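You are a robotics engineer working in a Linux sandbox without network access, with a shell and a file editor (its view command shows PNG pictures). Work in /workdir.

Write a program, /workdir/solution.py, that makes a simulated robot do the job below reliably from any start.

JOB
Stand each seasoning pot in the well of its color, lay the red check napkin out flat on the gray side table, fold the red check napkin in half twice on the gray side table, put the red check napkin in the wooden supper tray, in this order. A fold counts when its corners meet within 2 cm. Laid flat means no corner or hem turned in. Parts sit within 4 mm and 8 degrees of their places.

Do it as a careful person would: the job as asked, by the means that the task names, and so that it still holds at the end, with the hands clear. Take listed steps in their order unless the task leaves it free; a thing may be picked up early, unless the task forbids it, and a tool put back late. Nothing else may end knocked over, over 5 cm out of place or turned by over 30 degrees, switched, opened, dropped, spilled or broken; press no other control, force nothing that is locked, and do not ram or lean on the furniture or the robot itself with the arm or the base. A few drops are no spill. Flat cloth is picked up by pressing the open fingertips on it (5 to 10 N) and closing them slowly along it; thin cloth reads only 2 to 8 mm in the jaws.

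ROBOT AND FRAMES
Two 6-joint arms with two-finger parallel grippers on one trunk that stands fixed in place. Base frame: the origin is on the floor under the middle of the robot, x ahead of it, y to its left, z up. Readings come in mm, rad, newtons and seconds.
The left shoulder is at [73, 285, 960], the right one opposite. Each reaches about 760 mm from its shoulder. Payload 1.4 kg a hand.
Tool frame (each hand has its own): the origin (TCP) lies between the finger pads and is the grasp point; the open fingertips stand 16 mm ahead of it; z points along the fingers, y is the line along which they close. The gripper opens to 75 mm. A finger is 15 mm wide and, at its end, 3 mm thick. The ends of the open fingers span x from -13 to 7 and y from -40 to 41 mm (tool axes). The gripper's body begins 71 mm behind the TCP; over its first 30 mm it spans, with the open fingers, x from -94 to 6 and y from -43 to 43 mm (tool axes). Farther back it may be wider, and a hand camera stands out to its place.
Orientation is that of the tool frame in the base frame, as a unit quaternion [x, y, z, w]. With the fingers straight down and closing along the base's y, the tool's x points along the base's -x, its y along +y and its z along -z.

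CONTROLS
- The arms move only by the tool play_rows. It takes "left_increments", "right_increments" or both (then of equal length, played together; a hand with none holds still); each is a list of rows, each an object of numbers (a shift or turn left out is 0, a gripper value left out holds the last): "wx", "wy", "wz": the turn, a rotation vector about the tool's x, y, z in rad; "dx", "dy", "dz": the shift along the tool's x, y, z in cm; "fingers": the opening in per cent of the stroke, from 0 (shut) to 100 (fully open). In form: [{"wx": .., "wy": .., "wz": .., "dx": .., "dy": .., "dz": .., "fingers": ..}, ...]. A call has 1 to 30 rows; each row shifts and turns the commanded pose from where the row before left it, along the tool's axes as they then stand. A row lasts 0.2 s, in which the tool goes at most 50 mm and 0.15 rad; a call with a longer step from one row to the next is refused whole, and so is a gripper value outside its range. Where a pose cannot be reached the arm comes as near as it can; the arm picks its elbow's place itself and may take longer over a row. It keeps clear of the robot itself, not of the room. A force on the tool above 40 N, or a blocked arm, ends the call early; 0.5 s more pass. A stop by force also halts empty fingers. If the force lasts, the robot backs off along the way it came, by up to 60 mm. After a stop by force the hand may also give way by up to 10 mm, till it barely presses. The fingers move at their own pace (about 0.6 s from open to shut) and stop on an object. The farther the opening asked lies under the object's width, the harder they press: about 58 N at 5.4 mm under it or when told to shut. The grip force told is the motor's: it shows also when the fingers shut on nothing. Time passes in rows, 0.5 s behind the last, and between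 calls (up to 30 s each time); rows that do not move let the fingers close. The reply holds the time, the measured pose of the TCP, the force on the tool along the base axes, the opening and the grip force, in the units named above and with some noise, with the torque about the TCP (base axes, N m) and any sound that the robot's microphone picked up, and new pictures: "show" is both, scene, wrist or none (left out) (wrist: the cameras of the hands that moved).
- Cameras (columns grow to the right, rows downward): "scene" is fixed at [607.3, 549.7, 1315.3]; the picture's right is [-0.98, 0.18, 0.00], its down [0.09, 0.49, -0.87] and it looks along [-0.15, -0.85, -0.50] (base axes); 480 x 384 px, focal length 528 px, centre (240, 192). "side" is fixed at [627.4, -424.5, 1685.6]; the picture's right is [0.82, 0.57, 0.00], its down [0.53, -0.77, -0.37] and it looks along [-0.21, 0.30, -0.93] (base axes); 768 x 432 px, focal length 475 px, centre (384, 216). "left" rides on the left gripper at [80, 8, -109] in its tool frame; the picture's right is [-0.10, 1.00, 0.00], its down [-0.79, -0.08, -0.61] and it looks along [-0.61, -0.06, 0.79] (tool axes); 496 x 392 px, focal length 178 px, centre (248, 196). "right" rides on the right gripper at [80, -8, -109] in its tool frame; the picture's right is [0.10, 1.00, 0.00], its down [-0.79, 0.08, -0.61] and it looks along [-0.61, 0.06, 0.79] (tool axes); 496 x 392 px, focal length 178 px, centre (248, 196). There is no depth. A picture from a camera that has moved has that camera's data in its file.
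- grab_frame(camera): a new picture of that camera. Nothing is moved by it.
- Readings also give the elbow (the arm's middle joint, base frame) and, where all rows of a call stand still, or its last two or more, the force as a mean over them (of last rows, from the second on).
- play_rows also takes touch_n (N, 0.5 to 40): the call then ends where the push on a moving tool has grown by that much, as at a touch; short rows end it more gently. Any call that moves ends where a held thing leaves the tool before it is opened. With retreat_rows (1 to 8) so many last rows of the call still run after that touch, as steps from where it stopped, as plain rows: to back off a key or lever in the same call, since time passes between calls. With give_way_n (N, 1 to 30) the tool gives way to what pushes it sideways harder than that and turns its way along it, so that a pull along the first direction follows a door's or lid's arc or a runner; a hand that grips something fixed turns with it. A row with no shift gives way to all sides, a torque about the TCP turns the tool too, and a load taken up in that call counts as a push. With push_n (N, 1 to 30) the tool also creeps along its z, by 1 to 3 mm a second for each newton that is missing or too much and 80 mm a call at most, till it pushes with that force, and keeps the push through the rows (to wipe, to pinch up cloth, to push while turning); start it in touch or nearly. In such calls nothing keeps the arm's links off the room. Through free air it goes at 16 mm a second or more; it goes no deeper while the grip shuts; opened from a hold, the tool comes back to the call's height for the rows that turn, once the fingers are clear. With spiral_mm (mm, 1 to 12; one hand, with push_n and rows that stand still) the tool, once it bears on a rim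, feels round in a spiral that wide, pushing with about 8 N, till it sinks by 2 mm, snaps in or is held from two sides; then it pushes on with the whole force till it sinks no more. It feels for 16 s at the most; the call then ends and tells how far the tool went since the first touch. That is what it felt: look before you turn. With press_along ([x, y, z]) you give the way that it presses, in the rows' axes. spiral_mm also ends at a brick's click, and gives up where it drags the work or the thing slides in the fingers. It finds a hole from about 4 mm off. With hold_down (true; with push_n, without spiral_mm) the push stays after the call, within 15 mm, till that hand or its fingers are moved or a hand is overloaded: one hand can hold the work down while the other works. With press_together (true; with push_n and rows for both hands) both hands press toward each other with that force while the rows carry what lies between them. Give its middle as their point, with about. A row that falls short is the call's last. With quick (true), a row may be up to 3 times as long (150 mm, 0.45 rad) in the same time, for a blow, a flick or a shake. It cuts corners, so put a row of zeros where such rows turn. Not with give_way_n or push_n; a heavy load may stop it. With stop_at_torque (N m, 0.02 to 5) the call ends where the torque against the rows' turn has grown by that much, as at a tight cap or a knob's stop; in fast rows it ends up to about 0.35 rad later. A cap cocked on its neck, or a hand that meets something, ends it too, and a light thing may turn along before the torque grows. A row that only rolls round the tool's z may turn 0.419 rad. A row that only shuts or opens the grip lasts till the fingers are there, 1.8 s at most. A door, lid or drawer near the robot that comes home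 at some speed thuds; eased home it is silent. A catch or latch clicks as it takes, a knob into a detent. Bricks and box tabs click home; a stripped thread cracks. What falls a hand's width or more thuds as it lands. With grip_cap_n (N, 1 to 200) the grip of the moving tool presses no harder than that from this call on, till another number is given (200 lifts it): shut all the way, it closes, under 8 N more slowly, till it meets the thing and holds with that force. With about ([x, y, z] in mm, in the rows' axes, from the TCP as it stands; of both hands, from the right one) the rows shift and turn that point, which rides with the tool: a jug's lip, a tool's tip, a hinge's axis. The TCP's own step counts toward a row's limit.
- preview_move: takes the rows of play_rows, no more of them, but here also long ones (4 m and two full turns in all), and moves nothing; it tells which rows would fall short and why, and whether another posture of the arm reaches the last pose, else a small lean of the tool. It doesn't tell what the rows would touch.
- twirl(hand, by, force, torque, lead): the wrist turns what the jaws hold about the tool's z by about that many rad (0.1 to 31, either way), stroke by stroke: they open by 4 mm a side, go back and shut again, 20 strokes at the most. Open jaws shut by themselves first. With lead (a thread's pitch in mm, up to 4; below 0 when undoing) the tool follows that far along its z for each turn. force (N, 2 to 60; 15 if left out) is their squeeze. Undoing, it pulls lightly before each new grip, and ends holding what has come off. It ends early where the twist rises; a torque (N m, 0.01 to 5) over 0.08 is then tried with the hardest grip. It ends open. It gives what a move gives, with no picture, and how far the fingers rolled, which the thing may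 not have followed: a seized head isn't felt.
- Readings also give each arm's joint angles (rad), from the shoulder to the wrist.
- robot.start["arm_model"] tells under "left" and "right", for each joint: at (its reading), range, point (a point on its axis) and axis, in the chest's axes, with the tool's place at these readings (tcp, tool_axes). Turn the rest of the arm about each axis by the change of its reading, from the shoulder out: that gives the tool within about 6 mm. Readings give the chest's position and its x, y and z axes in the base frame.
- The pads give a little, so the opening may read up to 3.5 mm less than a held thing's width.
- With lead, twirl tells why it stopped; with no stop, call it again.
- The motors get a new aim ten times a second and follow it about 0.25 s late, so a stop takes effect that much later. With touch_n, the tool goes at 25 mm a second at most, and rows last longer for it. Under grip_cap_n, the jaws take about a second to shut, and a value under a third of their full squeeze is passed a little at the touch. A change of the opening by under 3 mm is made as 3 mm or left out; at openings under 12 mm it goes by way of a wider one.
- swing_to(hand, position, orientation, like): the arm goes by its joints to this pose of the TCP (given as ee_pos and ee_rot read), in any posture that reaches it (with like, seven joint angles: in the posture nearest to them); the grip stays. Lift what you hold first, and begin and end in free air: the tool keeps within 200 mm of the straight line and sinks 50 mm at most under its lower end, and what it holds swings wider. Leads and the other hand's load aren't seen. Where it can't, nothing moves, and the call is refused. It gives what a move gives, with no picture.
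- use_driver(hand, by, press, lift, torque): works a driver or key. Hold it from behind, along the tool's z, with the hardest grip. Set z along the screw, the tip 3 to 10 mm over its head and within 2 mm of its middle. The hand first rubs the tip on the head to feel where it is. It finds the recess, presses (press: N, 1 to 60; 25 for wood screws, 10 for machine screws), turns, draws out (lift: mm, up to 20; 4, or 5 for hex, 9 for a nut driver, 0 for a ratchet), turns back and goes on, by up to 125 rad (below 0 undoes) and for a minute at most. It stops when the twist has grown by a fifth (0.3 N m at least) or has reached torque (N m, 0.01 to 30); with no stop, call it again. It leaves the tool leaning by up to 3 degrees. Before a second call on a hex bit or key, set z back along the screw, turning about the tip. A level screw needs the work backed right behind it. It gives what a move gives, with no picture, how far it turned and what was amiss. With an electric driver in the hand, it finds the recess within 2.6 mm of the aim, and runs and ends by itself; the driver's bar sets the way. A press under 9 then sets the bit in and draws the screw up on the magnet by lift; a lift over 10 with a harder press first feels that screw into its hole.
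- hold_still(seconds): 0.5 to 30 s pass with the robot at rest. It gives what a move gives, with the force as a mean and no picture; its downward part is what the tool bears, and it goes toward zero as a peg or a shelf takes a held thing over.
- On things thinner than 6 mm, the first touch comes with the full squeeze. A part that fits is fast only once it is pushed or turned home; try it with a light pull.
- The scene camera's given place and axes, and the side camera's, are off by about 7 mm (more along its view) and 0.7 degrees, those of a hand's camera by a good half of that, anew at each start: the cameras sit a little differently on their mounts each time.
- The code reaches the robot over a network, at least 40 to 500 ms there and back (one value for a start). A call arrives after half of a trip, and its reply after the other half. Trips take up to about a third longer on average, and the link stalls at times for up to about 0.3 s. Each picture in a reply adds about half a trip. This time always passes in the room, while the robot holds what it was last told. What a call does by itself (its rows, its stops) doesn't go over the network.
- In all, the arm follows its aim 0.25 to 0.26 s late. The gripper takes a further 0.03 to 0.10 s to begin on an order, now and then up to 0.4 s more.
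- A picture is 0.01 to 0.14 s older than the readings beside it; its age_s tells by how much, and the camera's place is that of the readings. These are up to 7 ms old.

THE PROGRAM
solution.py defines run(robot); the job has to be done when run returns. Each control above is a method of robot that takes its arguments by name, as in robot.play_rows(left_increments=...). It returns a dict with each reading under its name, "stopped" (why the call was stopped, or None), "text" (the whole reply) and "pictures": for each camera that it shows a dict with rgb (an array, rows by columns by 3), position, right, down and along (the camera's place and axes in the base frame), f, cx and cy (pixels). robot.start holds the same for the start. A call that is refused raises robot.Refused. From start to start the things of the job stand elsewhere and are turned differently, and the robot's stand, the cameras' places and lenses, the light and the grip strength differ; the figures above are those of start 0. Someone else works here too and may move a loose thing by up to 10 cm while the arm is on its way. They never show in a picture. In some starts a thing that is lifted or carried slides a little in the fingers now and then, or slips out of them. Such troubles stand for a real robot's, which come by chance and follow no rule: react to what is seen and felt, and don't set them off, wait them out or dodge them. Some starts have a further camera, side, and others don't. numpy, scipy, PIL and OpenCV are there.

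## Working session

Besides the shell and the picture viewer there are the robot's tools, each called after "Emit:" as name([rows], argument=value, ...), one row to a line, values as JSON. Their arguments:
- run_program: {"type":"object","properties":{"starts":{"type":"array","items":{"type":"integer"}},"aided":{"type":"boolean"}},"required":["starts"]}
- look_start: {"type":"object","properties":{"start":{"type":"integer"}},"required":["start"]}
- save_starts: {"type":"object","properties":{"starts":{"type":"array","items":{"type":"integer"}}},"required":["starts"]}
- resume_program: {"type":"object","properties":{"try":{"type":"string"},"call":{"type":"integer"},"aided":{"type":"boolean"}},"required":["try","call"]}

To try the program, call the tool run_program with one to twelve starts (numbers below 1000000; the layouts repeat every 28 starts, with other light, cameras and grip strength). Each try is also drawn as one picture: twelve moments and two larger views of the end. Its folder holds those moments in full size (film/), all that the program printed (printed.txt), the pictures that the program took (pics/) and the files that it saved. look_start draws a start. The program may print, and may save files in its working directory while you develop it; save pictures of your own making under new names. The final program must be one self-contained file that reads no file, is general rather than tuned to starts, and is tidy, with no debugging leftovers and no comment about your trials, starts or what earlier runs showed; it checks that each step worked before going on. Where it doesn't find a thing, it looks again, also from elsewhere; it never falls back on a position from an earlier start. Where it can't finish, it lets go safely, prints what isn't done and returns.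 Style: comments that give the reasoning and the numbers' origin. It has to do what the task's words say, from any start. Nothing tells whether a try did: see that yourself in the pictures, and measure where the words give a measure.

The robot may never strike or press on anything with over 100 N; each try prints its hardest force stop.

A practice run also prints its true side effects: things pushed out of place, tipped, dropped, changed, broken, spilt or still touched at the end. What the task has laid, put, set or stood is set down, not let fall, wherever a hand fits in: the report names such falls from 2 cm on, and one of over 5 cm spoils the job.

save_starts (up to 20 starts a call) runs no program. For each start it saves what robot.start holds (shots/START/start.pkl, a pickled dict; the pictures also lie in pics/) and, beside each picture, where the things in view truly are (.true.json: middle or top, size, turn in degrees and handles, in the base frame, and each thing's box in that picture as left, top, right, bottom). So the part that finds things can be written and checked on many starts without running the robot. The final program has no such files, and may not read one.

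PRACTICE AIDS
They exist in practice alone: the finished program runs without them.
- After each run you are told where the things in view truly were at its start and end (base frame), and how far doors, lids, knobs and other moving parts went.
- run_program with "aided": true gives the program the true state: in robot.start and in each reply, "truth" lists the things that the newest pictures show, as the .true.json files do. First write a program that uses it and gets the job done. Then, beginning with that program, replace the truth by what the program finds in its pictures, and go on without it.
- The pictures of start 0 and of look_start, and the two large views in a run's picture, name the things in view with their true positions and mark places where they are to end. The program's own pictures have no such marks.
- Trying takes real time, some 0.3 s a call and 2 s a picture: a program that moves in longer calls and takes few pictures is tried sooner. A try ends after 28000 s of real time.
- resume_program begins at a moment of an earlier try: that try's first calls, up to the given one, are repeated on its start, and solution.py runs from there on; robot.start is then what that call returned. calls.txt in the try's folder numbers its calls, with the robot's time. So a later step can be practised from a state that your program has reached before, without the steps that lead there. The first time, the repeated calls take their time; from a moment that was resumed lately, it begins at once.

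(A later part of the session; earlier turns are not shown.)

```bash
cd /workdir; cat src/70_clothmoves.py
```

```text
# ------------------------------------------------------------- handling cloth
TIP = np.array([6.0, 0, 16])   # the end of the fingers' edge that touches first when the hand leans
CLOTH_Z = TABLE_Z + 3
# The orientations a hand may take, as heading, lean and tilt in the frame of the cloth it holds.
# The ridge that a pinch raises runs along that frame's x at the headings 0 and 180.
ANGLE_GRID = np.mgrid[-180:180:15, 4:69:8, -45:46:15].reshape(3, -1).T
TURNS = np.array([aim(heading, lean) @ rot_x(np.radians(tilt)) for heading, lean, tilt in ANGLE_GRID])
HOVER = 80.0   # over the cloth, where a hand is clear of any heap
TEST_TILT = [0]
BARRED = 1e4   # the cost of what cannot be done


def degrees_between(A, B):
    """The angles between all orientations of one stack and all of another."""
    return np.degrees(np.arccos(np.clip((A.reshape(-1, 9) @ B.reshape(-1, 9).T - 1) / 2, -1, 1)))


def tip(rig, hand):
    p, R = rig.tool(hand)
    return p + R @ TIP


def tip_pose(point, R):
    return point - R @ TIP, R


class Station:
    """A point on the way of one or both hands: where their fingertips are, how the cloth between
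    the fingers is turned, and how much it matters that they don't twist it. The hands in `strokes` bear
    on the table with both fingertips, and need room along a straight stroke from there."""

    def __init__(self, tips, frame, care=1.0, strokes=()):
        self.tips, self.frame, self.care, self.strokes = tips, frame, care, dict(strokes)

    def choices(self, rig, hand, opening):
        """The orientations that the arm reaches and that have room, their costs, and the arm's balls."""
        k = np.flatnonzero((ANGLE_GRID[:, 2] == 0) & (ANGLE_GRID[:, 1] > 10) | (hand not in self.strokes))
        points = [self.tips[hand] + s * self.strokes[hand] for s in (1, 0.5) if hand in self.strokes] + [self.tips[hand]]
        for point in points:
            p, R = tip_pose(point, self.frame @ TURNS[k])
            q = posture(hand, p - rig.cal.shift(hand, R), R)[0] - rig.cal.joint_error(hand, HOME_JOINTS)
            reached = np.minimum(q - JOINT_MIN, JOINT_MAX - q).min(1) > 0.06
            k, elbow = k[reached], q[reached, 2]
        poses = [tip_pose(point, self.frame @ TURNS[k]) for point in points]
        gap = np.min([np.minimum(rig.clearance(hand, pose, opening), over_work(rig, hand_points(hand, pose, opening)))
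                      for pose in poses], 0)
        twist, _, tilt = np.degrees(np.arcsin(TURNS[k, :, 1].T.clip(-1, 1)))
        cost = (self.care * ((twist / 20) ** 2 + (tilt / 35) ** 2) + ((ANGLE_GRID[k, 1] - 12) / 30) ** 2
                + 4 * ramp(elbow, 0.85, 0.55) + 4 * ramp(gap, 16, 4))
        balls = np.concatenate([arm_balls(hand, pose) for pose in poses[::-1]], -2)
        return poses[0][1][gap > 4], cost[gap > 4], balls[gap > 4]


def over_work(rig, points):
    """The least gap between a hand's points and the tray's walls or, but for the fingers, the table."""
    u, v, z = np.moveaxis(within(rig.cal.tray, points), -1, 0)
    outside = np.maximum(abs(u) - TRAY_HALF[0], abs(v) - TRAY_HALF[1])
    inside = np.minimum(BAY_HALF[0] - abs(u - BAY[0]), BAY_HALF[1] - abs(v))
    return np.minimum(np.max([outside, inside, z - TRAY_RIM_Z], 0).min(-1), z[..., FINGER_POINTS:].min(-1) - CLOTH_Z)


def plan_way(rig, stations, opening, held=False, margin=0):
    """The cost and each hand's poses at all stations; None if there is no such way.
    With `held`, the way goes on from the hands' present orientations.

    Each hand's cheapest chain of orientations is found by dynamic programming. The hands take
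    turns at it, each keeping clear of the other's last chain."""
    choices = {}
    for i in np.argsort([not station.strokes for station in stations], kind="stable"):
        for hand in stations[i].tips:
            choices[hand, i] = stations[i].choices(rig, hand, opening)
            if not len(choices[hand, i][0]):
                return None
    hands, chosen, costs = list(stations[-1].tips), {}, {}
    for hand in hands * len(hands):
        total, before, back = np.zeros(1), rig.goal(hand)[1][None] if held else None, {}
        for i in [i for i, station in enumerate(stations) if hand in station.tips]:
            R, cost, balls = choices[hand, i]
            other = OTHER[hand], i
            if other in choices:
                # At first the other hand is only known to need room round its fingertips.
                theirs = choices[other][2]
                gap = gap_between(balls, theirs[chosen[other]] if other in chosen else theirs[0, :1] + [0, 0, 30, 15]) - margin
                cost = cost + 2 * ramp(gap, 15, 0) + np.maximum(-gap, 0) + BARRED * (gap < -6)
            turn = np.zeros((1, len(R))) if before is None else degrees_between(before, R)
            ways = total[:, None] + (turn / 25) ** 2 + BARRED * (turn > 55)
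            back[i], total, before = ways.argmin(0), ways.min(0) + cost, R
        k, costs[hand] = total.argmin(), total.min()
        for i in reversed(back):
            chosen[hand, i], k = k, back[i][k]
    if max(costs.values()) > BARRED:
        return None
    return sum(costs.values()), [{hand: tip_pose(point, choices[hand, i][0][chosen[hand, i]])
                                  for hand, point in station.tips.items()} for i, station in enumerate(stations)]


def taking(tips, frame, care):
    """The stations for pinching these points, one hand after the other. The hand that holds already may lean aside."""
    stations, holding = [], {}
    for hand, point in tips.items():
        stations.append(Station({**holding, hand: point}, frame, 2 * care, {hand: HOVER * UP}))
        holding[hand] = point + 10 * UP
    return stations


def paths(way):
    return {hand: [poses[hand] for poses in way] for hand in way[0]}


def held_way(rig, stations, opening):
    """A way on from here for what the hands hold, which the robot itself agrees with; or None."""
    for margin in (0, 12, 24):
        plan = plan_way(rig, stations, opening, True, margin)
        if plan and rig.allows(paths(plan[1])):
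            return plan[1]
    return None


def follow(rig, way, step=20):
    """Go through these poses. If the cloth slips from one hand, the other still has to set it down."""
    while way:
        stopped = rig.move(paths(way), step=step)
        if not stopped:
            return
        if "left the tool" not in stopped:
            raise Trouble(stopped)
        far = [sum(np.linalg.norm(rig.tool(hand)[0] - poses[hand][0]) for hand in poses) for poses in way]
        way = way[min(np.argmin(far) + 1, len(way) - 1):]


def press_way(hand, point, R):
    """Leaning fingers skid outwards under a push straight down; a push that leans back as much doesn't."""
    out = outward(hand, point)
    return unit(-UP - out * np.tan(0.8 * np.arcsin(R[:, 2] @ out)))


def press_cloth(rig, hand, rows, newtons, **options):
    R = rig.tool(hand)[1]
    way = press_way(hand, tip(rig, hand), R)
    rig.play({hand: rows}, push_n=-newtons * way[2], press_along=(way @ R).tolist(), **options)


def holds_cloth(rig, hand):
    return 0.4 < rig.opening(hand) < 15   # empty fingers read 0, one thickness about 1


def touch(rig, hand, point, R, opening, newtons):
    """From above, press the open fingertips on this point of the cloth."""
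    way = press_way(hand, point, R)
    near = tip_pose(point + 5 * way / way[2], R)
    rig.go({hand: [(near[0] + 25 * UP, R)]}, opening=opening)
    rig.go({hand: [near]}, step=12)
    rig.settle(hand, near, 1.5)
    press_cloth(rig, hand, [{}] * 5, newtons)
    # The soft wrist comes to rest askew, and a finger that bears harder would drag the cloth from under the other.
    tilts = []
    for _ in range(4):
        R = rig.tool(hand)[1]
        tilt = np.arcsin(R[2, 1]) - np.radians(TEST_TILT[0])
        tilts.append(np.degrees(tilt))
        if abs(tilt) < np.radians(0.25):
            break
        turn = -tilt * np.cross(R[:, 1], UP) @ R
        press_cloth(rig, hand, [dict(zip(("wx", "wy", "wz"), turn.clip(-0.08, 0.08))), {}], newtons, about=TIP.tolist())
    LOG('   pressed', hand, within(rig.room, point)[:2], ANGLES(R), tip(rig, hand) - point, 'tilts', np.array(tilts), rig.reading[hand + '_moment'])


def pinch(rig, hand, point, R, opening, newtons, inward):
    """Press the fingertips on the cloth, shut them and lift a little. True if they hold it.
    The second attempt is firmer, and is made `inward` of the first."""
    for again in (0, 1):
        touch(rig, hand, point + again * inward, R, opening + 6 * again, newtons + 3 * again)
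        strokes = np.linspace(rig.opening(hand) / 0.75, 0, int(opening / 11) + 1)[1:]
        press_cloth(rig, hand, [{"fingers": min(f, 100)} for f in strokes], newtons + 3 * again)
        rig.move({hand: [tip_pose(tip(rig, hand) + 8 * UP, R)]}, step=10)
        LOG('   pinched', tip(rig, hand) - point, 'w', rig.opening(hand), 't', rig.reading['t'])
        if holds_cloth(rig, hand):
            return True
    return False


def take(rig, way, opening, sight=None, newtons=6.0, inward=np.zeros(3)):
    """Pinch as planned by `taking`. With the `sight` that the plan rests on, each hand first looks
    from close by where its point really is. Returns the points pinched; if one hand fails, both
    let go, and it returns None."""
    hands = list(way[-1])
    turns = {hand: poses[hand][1] for hand, poses in zip(hands, way)}
    points = {hand: poses[hand][0] + poses[hand][1] @ TIP for hand, poses in zip(hands, way)}
    for hand in hands[::-1] if sight else ():
        rig.travel(hand, tip_pose(points[hand] + HOVER * UP, turns[hand]), opening=opening)
        shift, misfit = sight.shift_in(rig.look(hand), points[hand])
        LOG('   close', hand, shift[:2], round(misfit, 2))
        if misfit < 0.2:   # flat cloth matches to 0.05; what stands up does not match at all
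            points[hand] = points[hand] + shift
        if hand != hands[0]:
            rig.park(hand)
    for i, hand in enumerate(hands):
        if i:
            follow(rig, [{hands[0]: tip_pose(points[hands[0]] + 10 * UP, way[1][hands[0]][1])}])
        rig.travel(hand, tip_pose(points[hand] + HOVER * UP, turns[hand]), opening=opening)
        if not (rig.allows({hand: [tip_pose(points[hand], turns[hand])]})
                and pinch(rig, hand, points[hand], turns[hand], opening, newtons, inward)):
            let_go(rig, hands[i::-1])
            return None
    return points


def let_go(rig, hands, opening=36):
    rig.grip({hand: opening for hand in hands})
    withdraw(rig, hands)


def unpinch(rig, hand, opening, stroke):
    """The pinch in reverse, which irons its ridge out. The finger on the side of `stroke` does all
    the moving, and then both smooth the cloth along that stroke."""
    R = rig.tool(hand)[1]
    press_cloth(rig, hand, [{}] * 4, 5)
    rows = [{"fingers": f, "dy": np.sign(R[:, 1] @ stroke) * opening / 100} for f in np.linspace(0, opening / 0.75, 6)[1:]]
    press_cloth(rig, hand, rows + 7 * [dict(zip(("dx", "dy", "dz"), stroke @ R / 70))], 4)


def withdraw(rig, hands):
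    """Draw open fingers back along themselves, and up."""
    for hand in hands:
        p, R = rig.tool(hand)
        ways = [[(first, R), (at(first - back * outward(hand, p), max(first[2], 835)), R)]
                for first in (p - 25 * R[:, 2] + 10 * UP, p + 30 * UP) for back in (0, 25, 60, -25)]
        rig.go({hand: max(ways, key=lambda way: min(min(rig.slack(hand, pose), rig.clearance(hand, pose, rig.opening(hand)) / 30, 0.1)
                                                    for pose in way))}, step=20)
```

```bash
cd /workdir; cat src/75_spread.py src/80_fold.py
```

```text
# ------------------------------------------------------- spreading the napkin
TABLE_FRONT = -250.0      # in the room's frame, as are all places below
FREE_MIDDLES = (313, 335, 352)   # y of the napkin's middle: between the tray and the neighbours, or more to the left
HANG_Z = 1040.0           # the napkin's length over the table
PINCH_OPENING = 44.0
LEAST_SPAN = 85.0         # between two pinches, which only hands that lean apart can manage
CORNER_INSET = 55.0       # a pinch nearer to a corner leaves it curled
# The ways of the fingertips (x, height) that lay a hanging napkin down, away from the robot (1) or
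# towards it (-1). They go farther than its length, so that its trailing hem is dragged straight.
LAYING = {1: ((-262, 297), (-258, 215), (-228, 140), (-170, 80), (-100, 42), (-25, 20), (20, 12), (46, 6)),
          -1: ((60, 297), (70, 215), (15, 185), (-50, 140), (-115, 80), (-165, 28), (-198, 12), (-228, 6))}
LIKING = {1: 60, -1: -80}   # only the way out passes over the table's edge, which irons the napkin
STROKE = 40.0             # from the opened pinch to just beyond the corner
HEAP_LAYING = ((50, 297), (60, 215), (15, 175), (-60, 125), (-125, 60), (-170, 12))


def survey_cloth(rig):
    """These views cover the free table from both sides, without the hand in the way."""
    views = []
    rig.grip({hand: 75 for hand in SIDE})
    rig.park_both()
    for hand, tour in (("left", [(-20, 410, -15)]), ("right", [(-150, 300, 5), (-40, 280, 10), (70, 320, 15)])):
        poses = [rig.vantage(hand, place(rig.room, [x, y, TABLE_Z]), 960, heading, 0) for x, y, heading in tour]
        views += [rig.look_from(hand, pose) for pose in poses if pose]
        rig.park(hand)
    return Sight(views, place(rig.room, [-290, 100, 0]), place(rig.room, [WALLS[0], 520, 0]), CLOTH_Z - 1)


class Hold:
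    """Two points to pinch. The napkin is laid down with the side `out` ahead."""

    def __init__(self, merit, points, out, on_hem):
        self.merit, self.out, self.on_hem = merit, unit(at(out, 0)), on_hem
        self.points = [at(point, CLOTH_Z) for point in points]
        self.wide = on_hem and np.linalg.norm(points[1] - points[0]) > 160


def on_table(rig, points):
    return points[within(rig.room, np.c_[points, 0 * points[:, 0]])[:, 0] > TABLE_FRONT + 14]


def hem_holds(rig, sight):
    """Holds on hems that lie in the open, as far apart as these can be followed."""
    for patch in sight.patches:
        for k, hem in enumerate(patch.hems):
            if len(hem) < 2:
                continue
            out = unit(np.mean([STEPS[k] @ patch.nodes[index][1] for index in hem], 0))
            along = np.array([-out[1], out[0]])
            line, ends, corners = [patch.nodes[index][0] for index in hem], np.zeros(2), np.zeros(2, bool)
            for i, sign in enumerate((-1, 1)):
                step, side = STEPS[(k + sign) % 4], patch.hems[(k + sign) % 4]
                last = max(hem, key=lambda index: step @ index)
                missing = step @ np.subtract(side[0], last) if len(side) > 1 else -1
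                corners[i] = 0 <= missing < 5
                if corners[i]:
                    ends[i] = sign * patch.nodes[last][0] @ along + CHECK * (1 + missing) - CORNER_INSET
                else:
                    line += list(sight.outline(patch.nodes[last][0] + CHECK * out, sign * along, out) - CHECK * out)
                    ends[i] = max(sign * along @ point for point in line) - 12
            # A short straight edge without a corner may as well be a fold.
            if not corners.any() and len(hem) < 10:
                continue
            if not corners.all():
                ends += corners * np.clip(135 - ends.sum(), 0, 12)
                ends -= ~corners * max(ends.sum() - (CHECK * CHECKS - 2 * CORNER_INSET), 0) / (~corners).sum()
            line = np.array(sorted(line, key=lambda point: point @ along))
            points = np.array([s * along + np.interp(s, line @ along, line @ out) * out for s in ends * [-1, 1]])
            if ends.sum() > LEAST_SPAN and len(on_table(rig, points)) == 2:
                yield Hold(7 * len(hem) + ends.sum() + 45 * corners.sum(), points, out, True)


def footprint(rig, sight):
    """Points of the table that have cloth on them. What stands up also hides the table behind it,
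    but another piece of table in each view."""
    solid = np.all([(part.reddish > 0) | (part.seen < 1) for part in [sight] + sight.parts], 0)
    return on_table(rig, sight.xy[solid & (sight.cloth > 0)])


def heap_holds(rig, sight, inset):
    """Holds on any two ends of whatever lies there."""
    cloth = footprint(rig, sight)
    ends = [cloth[abs(s - s.max() + inset) < 19].mean(0) for s in circle(16) @ cloth.T]
    for i, j in zip(*np.triu_indices(16, 4)):
        across = np.cross(UP, at(ends[j] - ends[i], 0))
        if j - i <= 12 and np.linalg.norm(across) > LEAST_SPAN and abs(unit(across)[0]) > 0.5:
            yield Hold(0.5 * np.linalg.norm(across), (ends[i], ends[j]), across * np.sign(across[0]), False)


def pair(middle, line, width, **options):
    """A station with both hands on a level line of this bearing, from the right hand to the left one."""
    return Station({hand: middle + SIDE[hand] * width / 2 * towards(line) for hand in SIDE},
                   rot_z(np.radians(line - 90)), **options)


class Spreading:
    """Lifting the napkin by a hold, stretching it, and laying it down in the direction `lead` at this y."""

    def __init__(self, rig, hold, lead, y):
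        self.rig, self.hold, self.lead, self.y = rig, hold, lead, y
        self.care = 1 if hold.on_hem else 0.03
        self.across = 90 + np.degrees(rig.room[2])
        left = np.cross(UP, lead * hold.out) if hold.on_hem else towards(self.across)
        self.tips = dict(zip(SIDE, sorted(hold.points, key=lambda point: -point @ left)))

    def hanging(self, width):
        return pair(place(self.rig.room, [-110, self.y, HANG_Z]), self.across, width, care=0.4 * self.care)

    def lifting(self, tips):
        """The napkin is peeled off the table before it is turned, since dragging it sideways would roll it up."""
        middle, chord = (tips["left"] + tips["right"]) / 2, tips["left"] - tips["right"]
        line, width, top = bearing(chord), np.linalg.norm(chord), self.hanging(0).tips["left"]
        peel = -self.hold.out if self.hold.on_hem else (top - middle) / 100
        points = [at(middle + back * peel, z) for back, z in ((0, 810), (20, 890), (45, 965), (70, HANG_Z))]
        turned = [pair(point, line, width, care=0.4 * self.care) for point in points]
        turned += [pair(points[-1] + s * (top - points[-1]), line + s * wrap(self.across - line), width, care=0.4 * self.care)
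                   for s in (1 / 3, 2 / 3)]
        return turned + [self.hanging(width)]

    def laying(self, width):
        strokes = {hand: SIDE[hand] * (STROKE + PINCH_OPENING / 2) * towards(self.across) for hand in SIDE}
        return [pair(place(self.rig.room, [x, self.y, CLOTH_Z + z]), self.across, width, care=self.care * (0.4 + ramp(z, 200, 50)),
                     strokes=strokes if z < 8 and self.hold.wide else ())
                for x, z in (LAYING[self.lead] if self.hold.on_hem else HEAP_LAYING)]

    def plan(self):
        """Plan the whole way, and return its cost."""
        chord = self.tips["left"] - self.tips["right"]
        plan = abs(wrap(self.across - bearing(chord))) < 105 and plan_way(   # the arms cannot cross
            self.rig, taking(self.tips, rot_z(np.radians(bearing(chord) - 90)), self.care) + self.lifting(self.tips)
            + self.laying(np.linalg.norm(chord)), PINCH_OPENING)
        cost, self.way = plan or (BARRED, None)
        return cost

    def pull_taut(self):
        """Move the hands apart until they lag, which they do by 1 mm for each newton. Returns their span."""
        rig, width = self.rig, span(self.rig)
        while width < 330 and width - span(rig) < 7 and all(holds_cloth(rig, hand) for hand in SIDE):
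            width += 12
            plan = plan_way(rig, [self.hanging(width)], 10, held=True)
            if not plan:
                break
            follow(rig, plan[1], step=12)
        LOG('   taut', round(width), round(span(rig)), rig.opening('left'), rig.opening('right'))
        return span(rig) - 3

    def run(self, sight):
        """False if the napkin could not be taken by this hold."""
        rig, hold = self.rig, self.hold
        tips = take(rig, self.way[:2], PINCH_OPENING, sight if hold.on_hem else None, inward=-8 * hold.on_hem * hold.out)
        if not tips:
            return False
        up = self.lifting(tips)
        way = held_way(rig, up + self.laying(np.linalg.norm(tips["left"] - tips["right"])), PINCH_OPENING)
        if not way:
            let_go(rig, SIDE)
            return False
        follow(rig, way[:len(up)], step=25)
        width = self.pull_taut()
        DEBUG_LOOK(rig, 'taut')
        if not all(holds_cloth(rig, hand) for hand in SIDE):
            raise Trouble("the napkin has slipped")
        downs = (held_way(rig, self.laying(narrower), PINCH_OPENING) for narrower in np.arange(width, 70, -25))
        follow(rig, next(filter(None, downs), way[len(up):]), step=15)
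        DEBUG_LOOK(rig, 'low')
        if hold.wide:
            # One hand smooths its corner while the other one holds the hem.
            unpinch(rig, "right", PINCH_OPENING, -STROKE * towards(self.across))
            press_cloth(rig, "right", [{}] * 3, 10, hold_down=True)
            unpinch(rig, "left", PINCH_OPENING, STROKE * towards(self.across))
            withdraw(rig, SIDE)
        else:
            let_go(rig, SIDE)
        return True


def span(rig):
    return np.linalg.norm(tip(rig, "left") - tip(rig, "right"))


def choose_spreading(rig, sight, whim, failed):
    """The most promising way to spread the napkin that the arms can manage, or None. When the
    promising ones have not helped, chance gets a say of about `whim` in their merits."""
    options = [(hold.merit + LIKING[lead], hold, lead)
               for part in [sight] + sight.parts for hold in hem_holds(rig, part) for lead in (1, -1)]
    options += [(hold.merit, hold, -1) for hold in heap_holds(rig, sight, 31 + 6 * min(len(failed), 3))]
    options = [(merit + whim * rig.dice.normal(), hold, lead) for merit, hold, lead in options
               if all(np.linalg.norm(np.mean(hold.points, 0) - np.mean(other.points, 0)) > 18 for other in failed)]
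    best = -np.inf, None
    for merit, hold, lead in sorted(options, key=lambda option: -option[0])[:30]:
        for y in FREE_MIDDLES if merit - 10 > best[0] else ():
            spreading = Spreading(rig, hold, lead, y)
            cost = spreading.plan()
            LOG('   option', round(merit), hold.on_hem, lead, y, [within(rig.room, p)[:2].round().tolist() for p in hold.points], round(cost))
            if cost < BARRED and merit - 0.6 * cost > best[0]:
                best = merit - 0.6 * cost, spreading
            if cost < 70:
                break
    return best[1]


def cheapest(plans):
    plans = [plan for plan in plans if plan]
    LOG('   plans', [round(plan[0]) for plan in plans])
    return min(plans, key=lambda plan: plan[0])[1] if plans else None


def fetch(rig, sight):
    """Draw the napkin, by its leading part, to where both hands reach it."""
    cloth = footprint(rig, sight)
    shift = place(rig.room, [-110, FREE_MIDDLES[0], 0]) - at(cloth.mean(0), 0)
    point = at(cloth[cloth @ shift[:2] >= np.percentile(cloth @ shift[:2], 40)].mean(0), CLOTH_Z)
    ends = [point + 60 * UP, point + shift + 60 * UP, point + shift + 25 * unit(shift) + 15 * UP]
    way = cheapest(plan_way(rig, taking({hand: point}, np.eye(3), 0.02) + [Station({hand: end}, np.eye(3), 0.02) for end in ends],
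                            PINCH_OPENING) for hand in SIDE)
    if not way or not take(rig, way[:1], PINCH_OPENING):
        return False
    follow(rig, way[1:])
    let_go(rig, way[0])
    return True


def set_down(rig):
    """After any trouble with the napkin: bring it down on the free table with one hand, and park both."""
    holding = [hand for hand in SIDE if holds_cloth(rig, hand)]
    for hand in SIDE:
        if hand not in holding[-1:]:
            let_go(rig, [hand])
            rig.park(hand)
    for hand in holding[-1:]:
        start, end = tip(rig, hand), place(rig.room, [-130, FREE_MIDDLES[0] + 60 * SIDE[hand], CLOTH_Z + 15])
        points = [at(start, max(start[2], 900)), at(end + [120, 0, 0], max(start[2], 900)), end + [70, 0, 90], end]
        way = held_way(rig, [Station({hand: point}, np.eye(3), 0.02) for point in points], PINCH_OPENING)
        if not way:
            raise Trouble("there is no way to set the napkin down")
        follow(rig, way)
        let_go(rig, [hand])
        rig.park(hand)


# --------------------------------------------------------- folding the napkin
# A pinch across the line of a fold raises a ridge on it. Lifted by that, the napkin hangs in two
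# equal halves, and it is laid down with the crease ahead, along this way (travel, height).
FOLD_LAYING = ((0, 165), (50, 142), (100, 122), (150, 85), (190, 35), (205, 9))
TRAY_LAYING = ((0, 165), (15, 135), (60, 115), (110, 80), (150, 35), (165, 9))


class Laying:
    """Pinching a ridge of bearing `line` at `tips`, turning it by `turn`, and laying it down at `end`,
    going towards `lead`. The fingers tilt to point back along the cloth, which then need not bend."""

    def __init__(self, rig, tips, line, turn, end, lead, opening, tilt=40, profile=FOLD_LAYING):
        self.rig, self.line, self.turn, self.lead, self.opening, self.tilt = rig, line, turn, lead, opening, tilt
        self.points = [end + (s - profile[-1][0]) * towards(lead) + z * UP for s, z in profile]
        self.cost, self.way = plan_way(rig, taking(tips, rot_z(np.radians(line)), 10) + self.stations(tips), opening) or (BARRED, None)

    def stations(self, tips):
        middle = sum(tips.values()) / len(tips)

        def station(point, turned, tilted):
            R = rot_z(np.radians(turned * self.turn))
            frame = rot(np.radians(tilted * self.tilt) * np.cross(UP, towards(self.lead))) @ R @ rot_z(np.radians(self.line))
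            return Station({hand: point + R @ (p - middle) for hand, p in tips.items()}, frame, 3)

        up = [station(at(middle + s * (self.points[0] - middle), z), s, 0) for s, z in ((0, 830), (0, 912), (1 / 3, 918), (2 / 3, 918))]
        return up + [station(point, 1, min(i / 3, 1)) for i, point in enumerate(self.points)]

    def run(self, sight, newtons):
        rig, hands = self.rig, list(self.way[-1])
        LOG('   lay', round(self.cost), 'turn', round(self.turn), 'lead', round(self.lead), within(rig.room, self.points[-1])[:2])
        tips = take(rig, self.way[:len(hands)], self.opening, sight, newtons)
        way = tips and held_way(rig, self.stations(tips), self.opening)
        if not way:
            if tips:
                let_go(rig, hands)
            return False
        follow(rig, way[:5], step=15)
        DEBUG_LOOK(rig, 'hang')
        follow(rig, way[5:], step=15)
        LOG('   end', {hand: np.degrees(np.arcsin(rig.tool(hand)[1][2, 1])).round() for hand in hands})
        DEBUG_LOOK(rig, 'low')
        let_go(rig, hands, 16)
        return True


def best(layings):
    layings = sorted(layings, key=lambda laying: laying.cost)
    LOG('   costs', [round(laying.cost) for laying in layings])
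    return layings[0] if layings and layings[0].way else None


def grid_frame(patch, heading):
    """The middle of a patch, its step that leads towards `heading`, and how many of them lead back to its last line."""
    lines = patch.lines()
    middle = (lines[:2] - lines[2:]) / 2
    k = (STEPS @ patch.around(middle, 5)[1] @ towards(heading)[:2]).argmax()
    return middle, STEPS[k], (lines[k] + lines[k - 2]) / 2


def folding(rig, tips, leads, middles, reach, opening):
    """The best way to fold along the line through `tips`, so that the crease ends `reach` ahead of one of the `middles`."""
    line = bearing(tips["left"] - tips["right"])
    return best(Laying(rig, tips, line, wrap(2 * (lead + 90 - line)) / 2, place(rig.room, at(middle, CLOTH_Z)) + reach * towards(lead), lead, opening)
                for lead in np.add(leads, np.degrees(rig.room[2])) for middle in middles)


def first_fold(rig, sight, opening=44, newtons=6):
    """The crease is laid slantwise, so that both hands reach across it for the second fold."""
    patch = sight.patches[0]
    middle, left, _ = grid_frame(patch, 90)
    tips = {hand: at(patch.around(middle + SIDE[hand] * 8 * left)[0], CLOTH_Z) for hand in SIDE}
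    LOG('FOLD1', patch.lines(), [within(rig.room, p)[:2] for p in tips.values()])
    laying = folding(rig, tips, [-115], [(x, FREE_MIDDLES[0]) for x in (-75, -55)], 66, opening)
    return bool(laying) and laying.run(sight, newtons)


def second_fold(rig, sight, opening=44, newtons=7):
    """The hand at the crease pinches first: there it is sure to raise both layers."""
    patch = sight.patches[0]
    middle, ahead, back = grid_frame(patch, -115)
    tips = {hand: at(patch.around(middle + (rows - back) * ahead)[0], CLOTH_Z + 1) for hand, rows in (("right", 7.9), ("left", 0.1))}
    LOG('FOLD2', patch.lines(), [within(rig.room, p)[:2] for p in tips.values()])
    laying = folding(rig, tips, [155, 180], [(x, FREE_MIDDLES[0] - 30) for x in (-120, -95)], 66, opening)
    return laying and laying.run(sight, newtons) and laying.lead


def to_tray(rig, sight, spine, inside=12, opening=44, newtons=8):
    patch = sight.patches[0]
    middle, ahead, _ = grid_frame(patch, spine)
    point, steps = patch.around(middle, 3)
    out = unit(at(ahead @ steps, 0))
    edge = at(point, CLOTH_Z + 1) + out * (sight.read(sight.cloth, at(point, 0) + np.arange(120)[:, None] * out) > 0.5).sum()
    LOG('TRAY', patch.lines(), within(rig.room, edge)[:2])
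    lead = 90 + np.degrees(rig.cal.tray[2])
    laying = best(Laying(rig, {"right": edge - inside * out}, bearing(out) + 90, wrap(lead - bearing(out)),
                         place(rig.cal.tray, BAY + [0, 66, 4]), lead, opening, tilt, TRAY_LAYING) for tilt in (35,))
    return bool(laying) and laying.run(sight, newtons)
```

```bash
cd /workdir; cat src/60_clothsight.py src/20_view.py; cat dev/cloth3.py dev/devtools.py dev/e21.py dev/e22.py
```

```text
# ---------------------------------------------------------- seeing the napkin
CHECK, CHECKS = 14.8, 20   # the napkin has 20 by 20 checks: red where two stripes cross, pink on one, white on none


def disc(pixels):
    return cv2.getStructuringElement(cv2.MORPH_ELLIPSE, (pixels, pixels))


class Sight:
    """A level region seen from above, each point in the view that looks down on it most steeply."""

    def __init__(self, views, low, high, z):
        # The two hands' views disagree by some mm, so only those of the last hand are joined.
        planes = [Map(view, low, high, z, 1.5) for view in views if view.name == views[-1].name]
        self.plane, self.xy = planes[0], planes[0].xy
        merit = np.array([cv2.erode(plane.seen, disc(5)) / (1 + (plane.lean(self.xy) ** 2).sum(2)) for plane in planes])
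        best = merit.argmax(0)[None, ..., None]
        self.rgb = np.take_along_axis(np.array([plane.rgb for plane in planes]), best, 0)[0]
        self.seen = (merit.max(0) > 0).astype(np.float32)
        u, v = chroma(cv2.GaussianBlur(self.rgb, (0, 0), 0.7))
        tinted = (u > 0.22) & (v < 0.28) & (self.seen > 0)   # wood is yellower
        closed = cv2.morphologyEx(np.pad(tinted, 20).astype(np.uint8), cv2.MORPH_CLOSE, disc(19))[20:-20, 20:-20]
        self.reddish = cv2.morphologyEx(closed, cv2.MORPH_OPEN, disc(5))
        count, labels, stats, _ = cv2.connectedComponentsWithStats(self.reddish)
        self.cloth = (labels == 1 + stats[1:, 4].argmax() if count > 1 else labels > 0).astype(np.float32)
        self.points = self.xy[self.cloth > 0]
        self.area = len(self.points) * 1.5 ** 2
        # The number of stripes at each point. Red has u near 1.3, and pink a third of that.
        red = np.percentile(u[self.cloth > 0], 88) if self.area else 1.3
        self.stripes = (np.interp(u / red, [0.06, 0.33, 0.9], [0, 1, 2]) * tinted.any() * (v < 0.35) * self.seen).astype(np.float32)
        self.patches = patches(self)
        # Raised cloth is displaced differently in each view, which breaks the checks where two of them meet.
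        self.parts = [Sight([view], low, high, z) for view in views if len(views) > 1]

    def read(self, layer, xy):
        return self.plane.read(layer, np.asarray(xy)[..., :2])

    def shift_in(self, view, point):
        """How far the cloth round `point` lies from here in another view, and how badly the two match."""
        near = Sight([view], point - 60, point + 60, self.plane.z)
        weight = near.seen * np.exp(-0.5 * ((near.xy - point[:2]) ** 2).sum(2) / 25 ** 2)
        shifts = np.mgrid[-13:14, -13:14].reshape(2, -1).T   # the pattern repeats after two checks
        misfit = np.array([(weight * (near.stripes - self.read(self.stripes, near.xy - shift)) ** 2).sum()
                           for shift in shifts]) / (weight.sum() + 1e-6)
        return at(shifts[misfit < misfit.min() + 0.01].mean(0), 0), misfit.min()

    def outline(self, point, along, out):
        """Points of the napkin's outline from `point` on, 5 mm apart, until it turns off by 35 degrees."""
        offsets = [0.0] * 5
        for s in range(5, 300, 5):
            across = offsets[-1] + np.arange(-12, 13)
            inside = self.read(self.cloth, point + s * along + across[:, None] * out) > 0.5
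            offset = across[0] + inside.sum()
            if not inside[:3].all() or inside[-3:].any() or abs(offset - offsets[-5]) > 17:
                break
            offsets.append(offset)
        return point + 5 * np.arange(len(offsets) - 4)[:, None] * along + np.array(offsets[4:])[:, None] * out


def junctions(sight):
    """Places where a red, a white and two pink checks meet, and the direction to the red one."""
    step = sight.plane.step
    grid = np.mgrid[-7:8, -7:8].transpose(1, 2, 0) * step
    window = (np.linalg.norm(grid, axis=2) < 10.6).astype(np.float32)
    window /= window.sum()
    level = sight.stripes - 1
    angles = np.arange(0, 360, 10)
    misfit = []
    for angle in angles:
        pattern = np.tanh(grid @ rot_z(np.radians(angle - 45))[:2, :2] / 2.5).mean(2).astype(np.float32)
        misfit.append((window * pattern ** 2).sum() - 2 * cv2.filter2D(level, -1, window * pattern))
    misfit = np.array(misfit) + cv2.filter2D(level ** 2, -1, window)
    least = misfit.min(0)
    i, j = np.nonzero((least < 0.14) & (least == cv2.erode(least, disc(11))))
    # Places and directions between the samples come from weighted means round each minimum.
    weight = np.exp(-misfit / 0.03).astype(np.float32)
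    sums = [cv2.blur(layer, (5, 5))[i, j] for layer in
            (weight.sum(0), weight.sum(0)[..., None] * sight.xy, np.tensordot(weight, circle(36), (0, 0)))]
    places, reds = sums[1] / sums[0][:, None], unit(sums[2])
    # At a hem the table passes for a white check, but not for a pink one.
    across = 8 * reds[:, ::-1] * [-1, 1]
    true = np.minimum(sight.read(sight.stripes, places + across), sight.read(sight.stripes, places - across)) > 0.45
    return places[true], reds[true]


STEPS = np.array([[1, 0], [0, 1], [-1, 0], [0, -1]])


def linked(places, reds):
    """Which junctions are neighbours. Only the sides of whole checks count, so that a link
    does not jump from one layer of cloth to another that happens to lie alike."""
    way = places[None] - places[:, None]
    along = unit(way)
    slant = (along * reds[:, None]).sum(2)
    mirrored = reds[:, None] - 2 * slant[..., None] * along   # a neighbour's red check is the mirror image
    links = ((abs(np.linalg.norm(way, axis=2) - CHECK) < 4.5) & (abs(abs(slant) - 0.69) < 0.23)
             & ((mirrored * reds[None]).sum(2) > 0.9))
    links = (links & links.T).astype(np.float32)
    diagonal = (links @ links == 2) & ~np.eye(len(places), dtype=bool)
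    return (links > 0) & (diagonal.astype(np.float32) @ links > 0)


class Patch:
    """A piece of the napkin whose checks can be followed without a break. `nodes` holds, for each
    junction's column and row, its place and the directions of rising columns and rows there.
    `hems` holds, for each of the STEPS, the junctions in the last line before a hem."""

    def __init__(self, sight, places, reds, links, seed, taken):
        self.nodes = {}
        queue = [((0, 0), seed)]
        for index, k in queue:
            if index not in self.nodes and not taken[k]:
                axes = rot_z(np.radians(bearing(reds[k]) - bearing((-1.0) ** np.array(index))))[:2, :2].T
                self.nodes[index], taken[k] = (places[k], axes), True
                queue += [(tuple(index + STEPS[(STEPS @ axes @ (places[j] - places[k])).argmax()]), j)
                          for j in np.flatnonzero(links[k])]
        self.hems = []
        for out in STEPS:
            last = [index for index in self.nodes if tuple(index + out) not in self.nodes
                    and abs(self.hem_depth(sight, index, out) - CHECK) < 4.5]
            lines = [out @ index for index in last]
            self.hems.append([index for index in last if out @ index == max(lines, key=lines.count)])

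    def lines(self):
        """For each of the STEPS, how many of them lead to the last line of junctions."""
        return np.array([out @ hem[0] if hem else max(out @ index for index in self.nodes)
                         for out, hem in zip(STEPS, self.hems)])

    def around(self, index, reach=2.0):
        """The place at this column and row, which need not be whole, and the steps to the next ones."""
        offsets = np.array(list(self.nodes)) - index
        weight = 1 / (1 + ((offsets / reach) ** 2).sum(1, keepdims=True)) ** 2
        places = np.array([place for place, _ in self.nodes.values()])
        fit = np.linalg.lstsq(weight * np.c_[np.ones(len(offsets)), offsets], weight * places, rcond=None)[0]
        return fit[0], fit[1:]

    def hem_depth(self, sight, index, out):
        """How far beyond a junction, in the grid's direction `out`, the checks end on the bare table; or 0."""
        place, axes = self.nodes[index]
        red = (-1.0) ** np.array(index)   # towards the stripes
        along = (red * (out == 0)) @ axes
        depths = np.arange(3, 28.0)
        lines = place + depths[:, None, None] * (out @ axes) + CHECK / 2 * np.array([[-1], [0.7], [1], [1.3]]) * along
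        stripes = sight.read(sight.stripes, lines)
        plain, striped, level = stripes[:, 0], stripes[:, 1:].mean(1), 1 + (red @ out > 0)
        if (sight.read(sight.seen, lines).min() < 0.9 or max(striped[-7:].mean(), plain[-7:].mean()) > 0.25
                or abs(striped[:7].mean() - level) > 0.5 or abs(plain[:7].mean() - level + 1) > 0.45):
            return 0
        return depths[3] + (striped[3:] > 0.4 * striped[2:7].mean()).sum() - 0.5


def patches(sight):
    """All patches, the largest first."""
    places, reds = junctions(sight)
    links = linked(places, reds)
    taken = ~links.any(1)
    found = [Patch(sight, places, reds, links, seed, taken) for seed in np.argsort(-links.sum(1)) if not taken[seed]]
    return sorted(found, key=lambda patch: -len(patch.nodes))


# ------------------------------------------------------------------ pictures
def sample(image, uv):
    """Bilinear look-up at picture points of any shape; zero outside the picture."""
    flat = np.clip(np.asarray(uv, np.float32).reshape(-1, 2) - 0.5, -1e4, 1e4)
    padded = np.zeros((-(-max(len(flat), 1) // 1000) * 1000, 2), np.float32)
    padded[:len(flat)] = flat
    values = cv2.remap(image, padded.reshape(-1, 1000, 2), None, cv2.INTER_LINEAR)
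    return values.reshape((-1,) + image.shape[2:])[:len(flat)].reshape(np.shape(uv)[:-1] + image.shape[2:])


def project(camera, points):
    p, R, f, centre = camera
    d = (np.asarray(points, float) - p) @ R
    return centre + f * d[..., :2] / np.maximum(d[..., 2:], 1e-3)


def chroma(image):
    """log(R/G) and log(G/B): colour that does not depend on how brightly a thing is lit."""
    log = np.log(np.maximum(image, 1))
    return log[..., 0] - log[..., 1], log[..., 1] - log[..., 2]


class View:
    """One picture, white-balanced, with the readings that belong to it."""

    def __init__(self, name, picture, reading):
        self.name = name
        image = picture["rgb"].astype(np.float32) + 4
        u, v = chroma(image)
        # The table and the walls are gray and fill most of every picture.
        gray = (abs(u) < 0.25) & (abs(v) < 0.25) & (image[..., 1] > 55)
        if gray.sum() > 500:
            image *= np.exp([-np.median(u[gray]), 0, np.median(v[gray])]).astype(np.float32)
        self.image = image
        u, v = chroma(cv2.GaussianBlur(image, (0, 0), 0.7))
        # The tray's wood has u about 0.4 and v about 0.6; red things have v near 0.
        self.wood = (ramp(v, 0.22, 0.36) * ramp(u, 0.08, 0.2) * ramp(u - v, 0.3, 0.12)).astype(np.float32)
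        axes = np.array([picture["right"], picture["down"], picture["along"]], float).T
        self.told = (np.array(picture["position"], float), Rotation.from_matrix(axes).as_matrix(),
                     picture["f"], np.array([picture["cx"], picture["cy"]]))
        self.camera = self.told
        self.free = np.ones(image.shape[:2], np.float32)
        if name in SIDE:
            self.joints = np.delete(reading[name + "_joint angles"], 2)
            self.read = read_pose(reading, name)
            self.tool = self.read
            self.opening = reading[name + "_gripper_width"]

    def project(self, points):
        return project(self.camera, points)

    def on_plane(self, uv, z):
        p, R, f, centre = self.camera
        uv = (np.asarray(uv, float) - centre) / f
        ray = np.concatenate([uv, np.ones(uv.shape[:-1] + (1,))], -1) @ R.T
        return p + ray * (z - p[2]) / np.minimum(ray[..., 2:], -1e-3)

    def hide(self, points, margin=3):
        """Mark the outline of a convex body as not to be looked at."""
        p, R = self.camera[:2]
        if np.all((points - p) @ R[:, 2] > 5):
            hull = cv2.convexHull(np.clip(self.project(points), -5e3, 5e3).astype(np.int32))
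            cv2.fillConvexPoly(self.free, hull, 0)
            cv2.polylines(self.free, [hull], True, 0, 2 * margin)

    def hide_hand(self, tool, opening, margin=3):
        p, R = tool
        for part in (finger_hull(1, opening), finger_hull(-1, opening), HAND_BODY):
            self.hide(p + part @ R.T, margin)

    def normals(self, points, tangents, inward):
        """Where edge points show, and the edges' normals in the picture, on the side of `inward`."""
        uv = self.project(points)
        t = unit(self.project(points + tangents) - uv)
        n = np.c_[-t[:, 1], t[:, 0]]
        return uv, n * np.sign(((self.project(points + inward) - uv) * n).sum(1))[:, None]

    def edges(self, inside, uv, n, reach):
        """Search along normals for the step from a region (`inside`, 0 to 1, behind the normal)
        to anything else. Returns the sub-pixel places and which were found."""
        s = np.arange(-reach - 2, reach + 2.01, 0.5)
        line = uv[:, None] + s[None, :, None] * n[:, None]
        colour, region, free = sample(self.image, line), sample(inside, line), sample(self.free, line) > 0.99
        i = np.arange(4, len(s) - 4)
        step = np.linalg.norm(colour[:, i + 1] - colour[:, i - 1], axis=2) / (colour[:, i].mean(2) + 20)
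        score = (step * np.maximum(region[:, i - 4], region[:, i - 3])
                 * (1 - np.minimum(region[:, i + 4], region[:, i + 3]))
                 * free[:, i - 4] * free[:, i + 4] * np.exp(-0.5 * (s[i] / reach) ** 2))
        k = i[score.argmax(1)]
        # The edge lies where the colour has gone half of the way from one side to the other.
        piece = colour[np.arange(len(uv))[:, None], k[:, None] + np.arange(-3, 4)]
        change = piece[:, -1] - piece[:, 0]
        gone = ((piece - piece[:, :1]) * change[:, None]).sum(2) / ((change ** 2).sum(1)[:, None] + 1e-6)
        offset = s[k] + 1.25 - 0.5 * np.clip(gone[:, 1:-1], 0, 1).sum(1)
        return uv + offset[:, None] * n, score.max(1) > 0.04


def read_pose(reading, hand):
    return np.array(reading[hand + "_ee_pos"], float), Rotation.from_quat(reading[hand + "_ee_rot"]).as_matrix()


def W(rig, x, y, z): return place(rig.room, [x, y, z])
def NAP(rig, tag=''):
    t = {t['name']: t for t in LAST_TRUTH[0] or [] if 'centre' in t}.get('red check napkin')
    if t is None: LOG('   NAP', tag, None); return
    c = np.array(t['own_corners'], float); rig.corners = c; rig.open = t.get('lies_open') or 0
    LOG('NAP', tag, 'view', _n[0], (c - at(rig.room, 0)).round().astype(int).tolist(), t.get('lies_open'), t.get('top_z'), 'sides', np.linalg.norm(c - np.roll(c, 1, 0), axis=1).round().astype(int).tolist(), 't', rig.reading['t'], 'real', round(time.time() - T0), 'call', _calls[0])
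    return c
def DEBUG_LOOK(rig, tag):
    rig.look('scene'); NAP(rig, tag)
_calls = [0]
def dev_start(robot):
    rig = dev_rig(robot)
    if robot.start['t'] == 0:
        try: seat_pots(rig)
        except Trouble as e: print('POTS', e)
        rig.park('right')
        pickle.dump((rig.cal.state, rig.cal.cov, rig.fixed), open(f'/workdir/cache/{START}.pkl', 'wb'))
    rig.handled = None; rig.grip({'right': 75}, grip_cap_n=200)
    LOG('CLOTH'); return rig

def CORN(rig, tag):
    c = NAP(rig, tag)
    if c is None: return 'none'
    D = np.linalg.norm(c[:, None] - c[None], axis=2); d = np.sort(D[np.triu_indices(4, 1)])
    return d.round().astype(int).tolist()
def FLAT(rig):
    c = rig.corners
    return rig.open > 0.95 and np.linalg.norm(c - np.roll(c, 1, 0), axis=1).min() > 281


# ---- development only
import pickle, time, os, json
np.set_printoptions(precision=1, suppress=True, linewidth=170)
T0 = time.time()
def save_cal(rig): pickle.dump((rig.cal.state, rig.cal.cov, rig.fixed), open('cal.pkl', 'wb'))
import re
START = int(re.search(r'start(\d+)', os.getcwd()).group(1))
CAL_RUN = None
def dev_rig(robot):
    if robot.start['t'] == 0:
        rig = Rig(robot); rig.calibrate(); save_cal(rig)
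        pickle.dump((rig.cal.state, rig.cal.cov, rig.fixed), open(f'/workdir/cache/{START}.pkl', 'wb'))
        return rig
    state, cov, fixed = pickle.load(open(f'/workdir/runs/{CAL_RUN}_start{START}/cal.pkl' if CAL_RUN else f'/workdir/cache/{START}.pkl', 'rb'))
    robot.start['pictures'] = {n: None for n in fixed}
    rig = Rig(robot); rig.cal.state, rig.cal.cov = state, cov; rig.room = rig.cal.tray.copy()
    rig.pots = {c: well_top(rig, c) for c in COLOURS}
    return rig
_look = Rig.look
_n = [0]
def _dev_look(self, name):
    g = self.robot.grab_frame(camera=name)
    view = View(name, g['pictures'][name], self.reading)
    self.cal.pose_view(view)
    if name in SIDE: view.hide_hand(view.tool, view.opening)
    _n[0] += 1; LAST_TRUTH[0] = g.get('truth')
    os.makedirs('views', exist_ok=True)
    pickle.dump(dict(name=name, picture=g['pictures'][name], reading={k: v for k, v in self.reading.items() if k not in ('pictures', 'truth', 'arm_model')}, camera=view.camera, tool=getattr(view, 'tool', None),
                     tools={h: self.tool(h) for h in SIDE}, truth=g.get('truth'), tray=self.cal.tray.copy()), open(f'views/{_n[0]:03d}_{name}.pkl', 'wb'))
    return view
Rig.look = _dev_look
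_logf = open('log.txt', 'a')
def LOG(*a): print(*a, file=_logf, flush=True)
def ANGLES(R):
    d = R @ [0, 1, 0]; return int(round(np.degrees(np.arctan2(-d[0], d[1])))), int(round(np.degrees(np.arccos(-R[2, 2]))))
def DEBUG_HOVER(rig, colour, hover, foot):
    v = rig.look('right'); T = {t['name']: t for t in LAST_TRUTH[0] or [] if 'centre' in t}
    if colour + ' seasoning pot' in T and 'wooden supper tray' in T:
        W = np.array(T['wooden supper tray']['centre'][:2]) + WELLS[COLOURS.index(colour), :2]; P = T[colour + ' seasoning pot']
        p, R = rig.tool('right')
        LOG('hover', colour, 'true off', np.array(P['centre']) - at(W, 797.5), 'tilt', P['tilt'], 'tray', rig.cal.tray[:2] - T['wooden supper tray']['centre'][:2])
LAST_TRUTH = [None]
_play = Rig.play
def _dev_play(self, rows, **o):
    r = _play(self, rows, **o)
    if r: LOG('   STOP', list(rows), r[:90], self.reading['t'])
    if re.search('short|reach|itself|other', self.reading['text']): LOG('   TEXT', [l[:200] for l in self.reading['text'].split('\n') if re.search('short|reach|itself|other', l)])
    snd = [l for l in self.reading['text'].split('\n') if 'sound' in l or 'heard' in l or 'thud' in l]
    if snd: LOG('   SOUND', snd, self.reading['t'])
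    return r
Rig.play = _dev_play
CAL_RUN = '042'
def run(robot):
    rig = dev_start(robot)
    sight = survey_cloth(rig); NAP(rig, 'flat')
    print('f1', first_fold(rig, sight)); sight = survey_cloth(rig); print(CORN(rig, 'fold1'))
    spine = second_fold(rig, sight); print('f2', spine); sight = survey_cloth(rig); print(CORN(rig, 'fold2'))
    print('tray', to_tray(rig, sight, spine))
    rig.look_from('right', rig.vantage('right', place(rig.room, BAY), 930, 0, 0)); print(CORN(rig, 'tray'))
def run(robot):
    rig = dev_start(robot); hist = []; misses = 0
    try:
        for op in range(7):
            sight = survey_cloth(rig); found = sight.patches; NAP(rig, f'op{op}'); hist.append(rig.open)
            LOG('   patches', [len(p.nodes) for p in found], found and [len(h) for h in found[0].hems])
            if FLAT(rig) or op == 6: break
            choice = choose_spread(rig, sight, {1: 60, -1: -80}, 31 + 12 * misses)
            if not choice: hist.append('fetch'); fetch(rig, sight); continue
            hist.append(('hem' if choice[0].on_hem else 'heap') + '%+d' % choice[1])
            LOG('OP', hist[-1], choice[2], [within(rig.room, p)[:2].round().tolist() for p in choice[0].points])
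            if spread(rig, sight, *choice): misses = 0
            else: misses += 1; hist.append('miss')
        if rig.open > 0.92:
            hist.append(first_fold(rig, sight)); sight = survey_cloth(rig); hist.append(CORN(rig, 'fold1')[:2])
            hist.append(second_fold(rig, sight)); sight = survey_cloth(rig); hist.append(CORN(rig, 'fold2'))
            hist.append(to_tray(rig, sight))
            rig.look_from('right', rig.vantage('right', place(rig.room, BAY), 930, 0, 0)); hist.append(CORN(rig, 'tray'))
    except Trouble as e: LOG('TROUBLE', e); hist.append(str(e))
    print(*hist)
```

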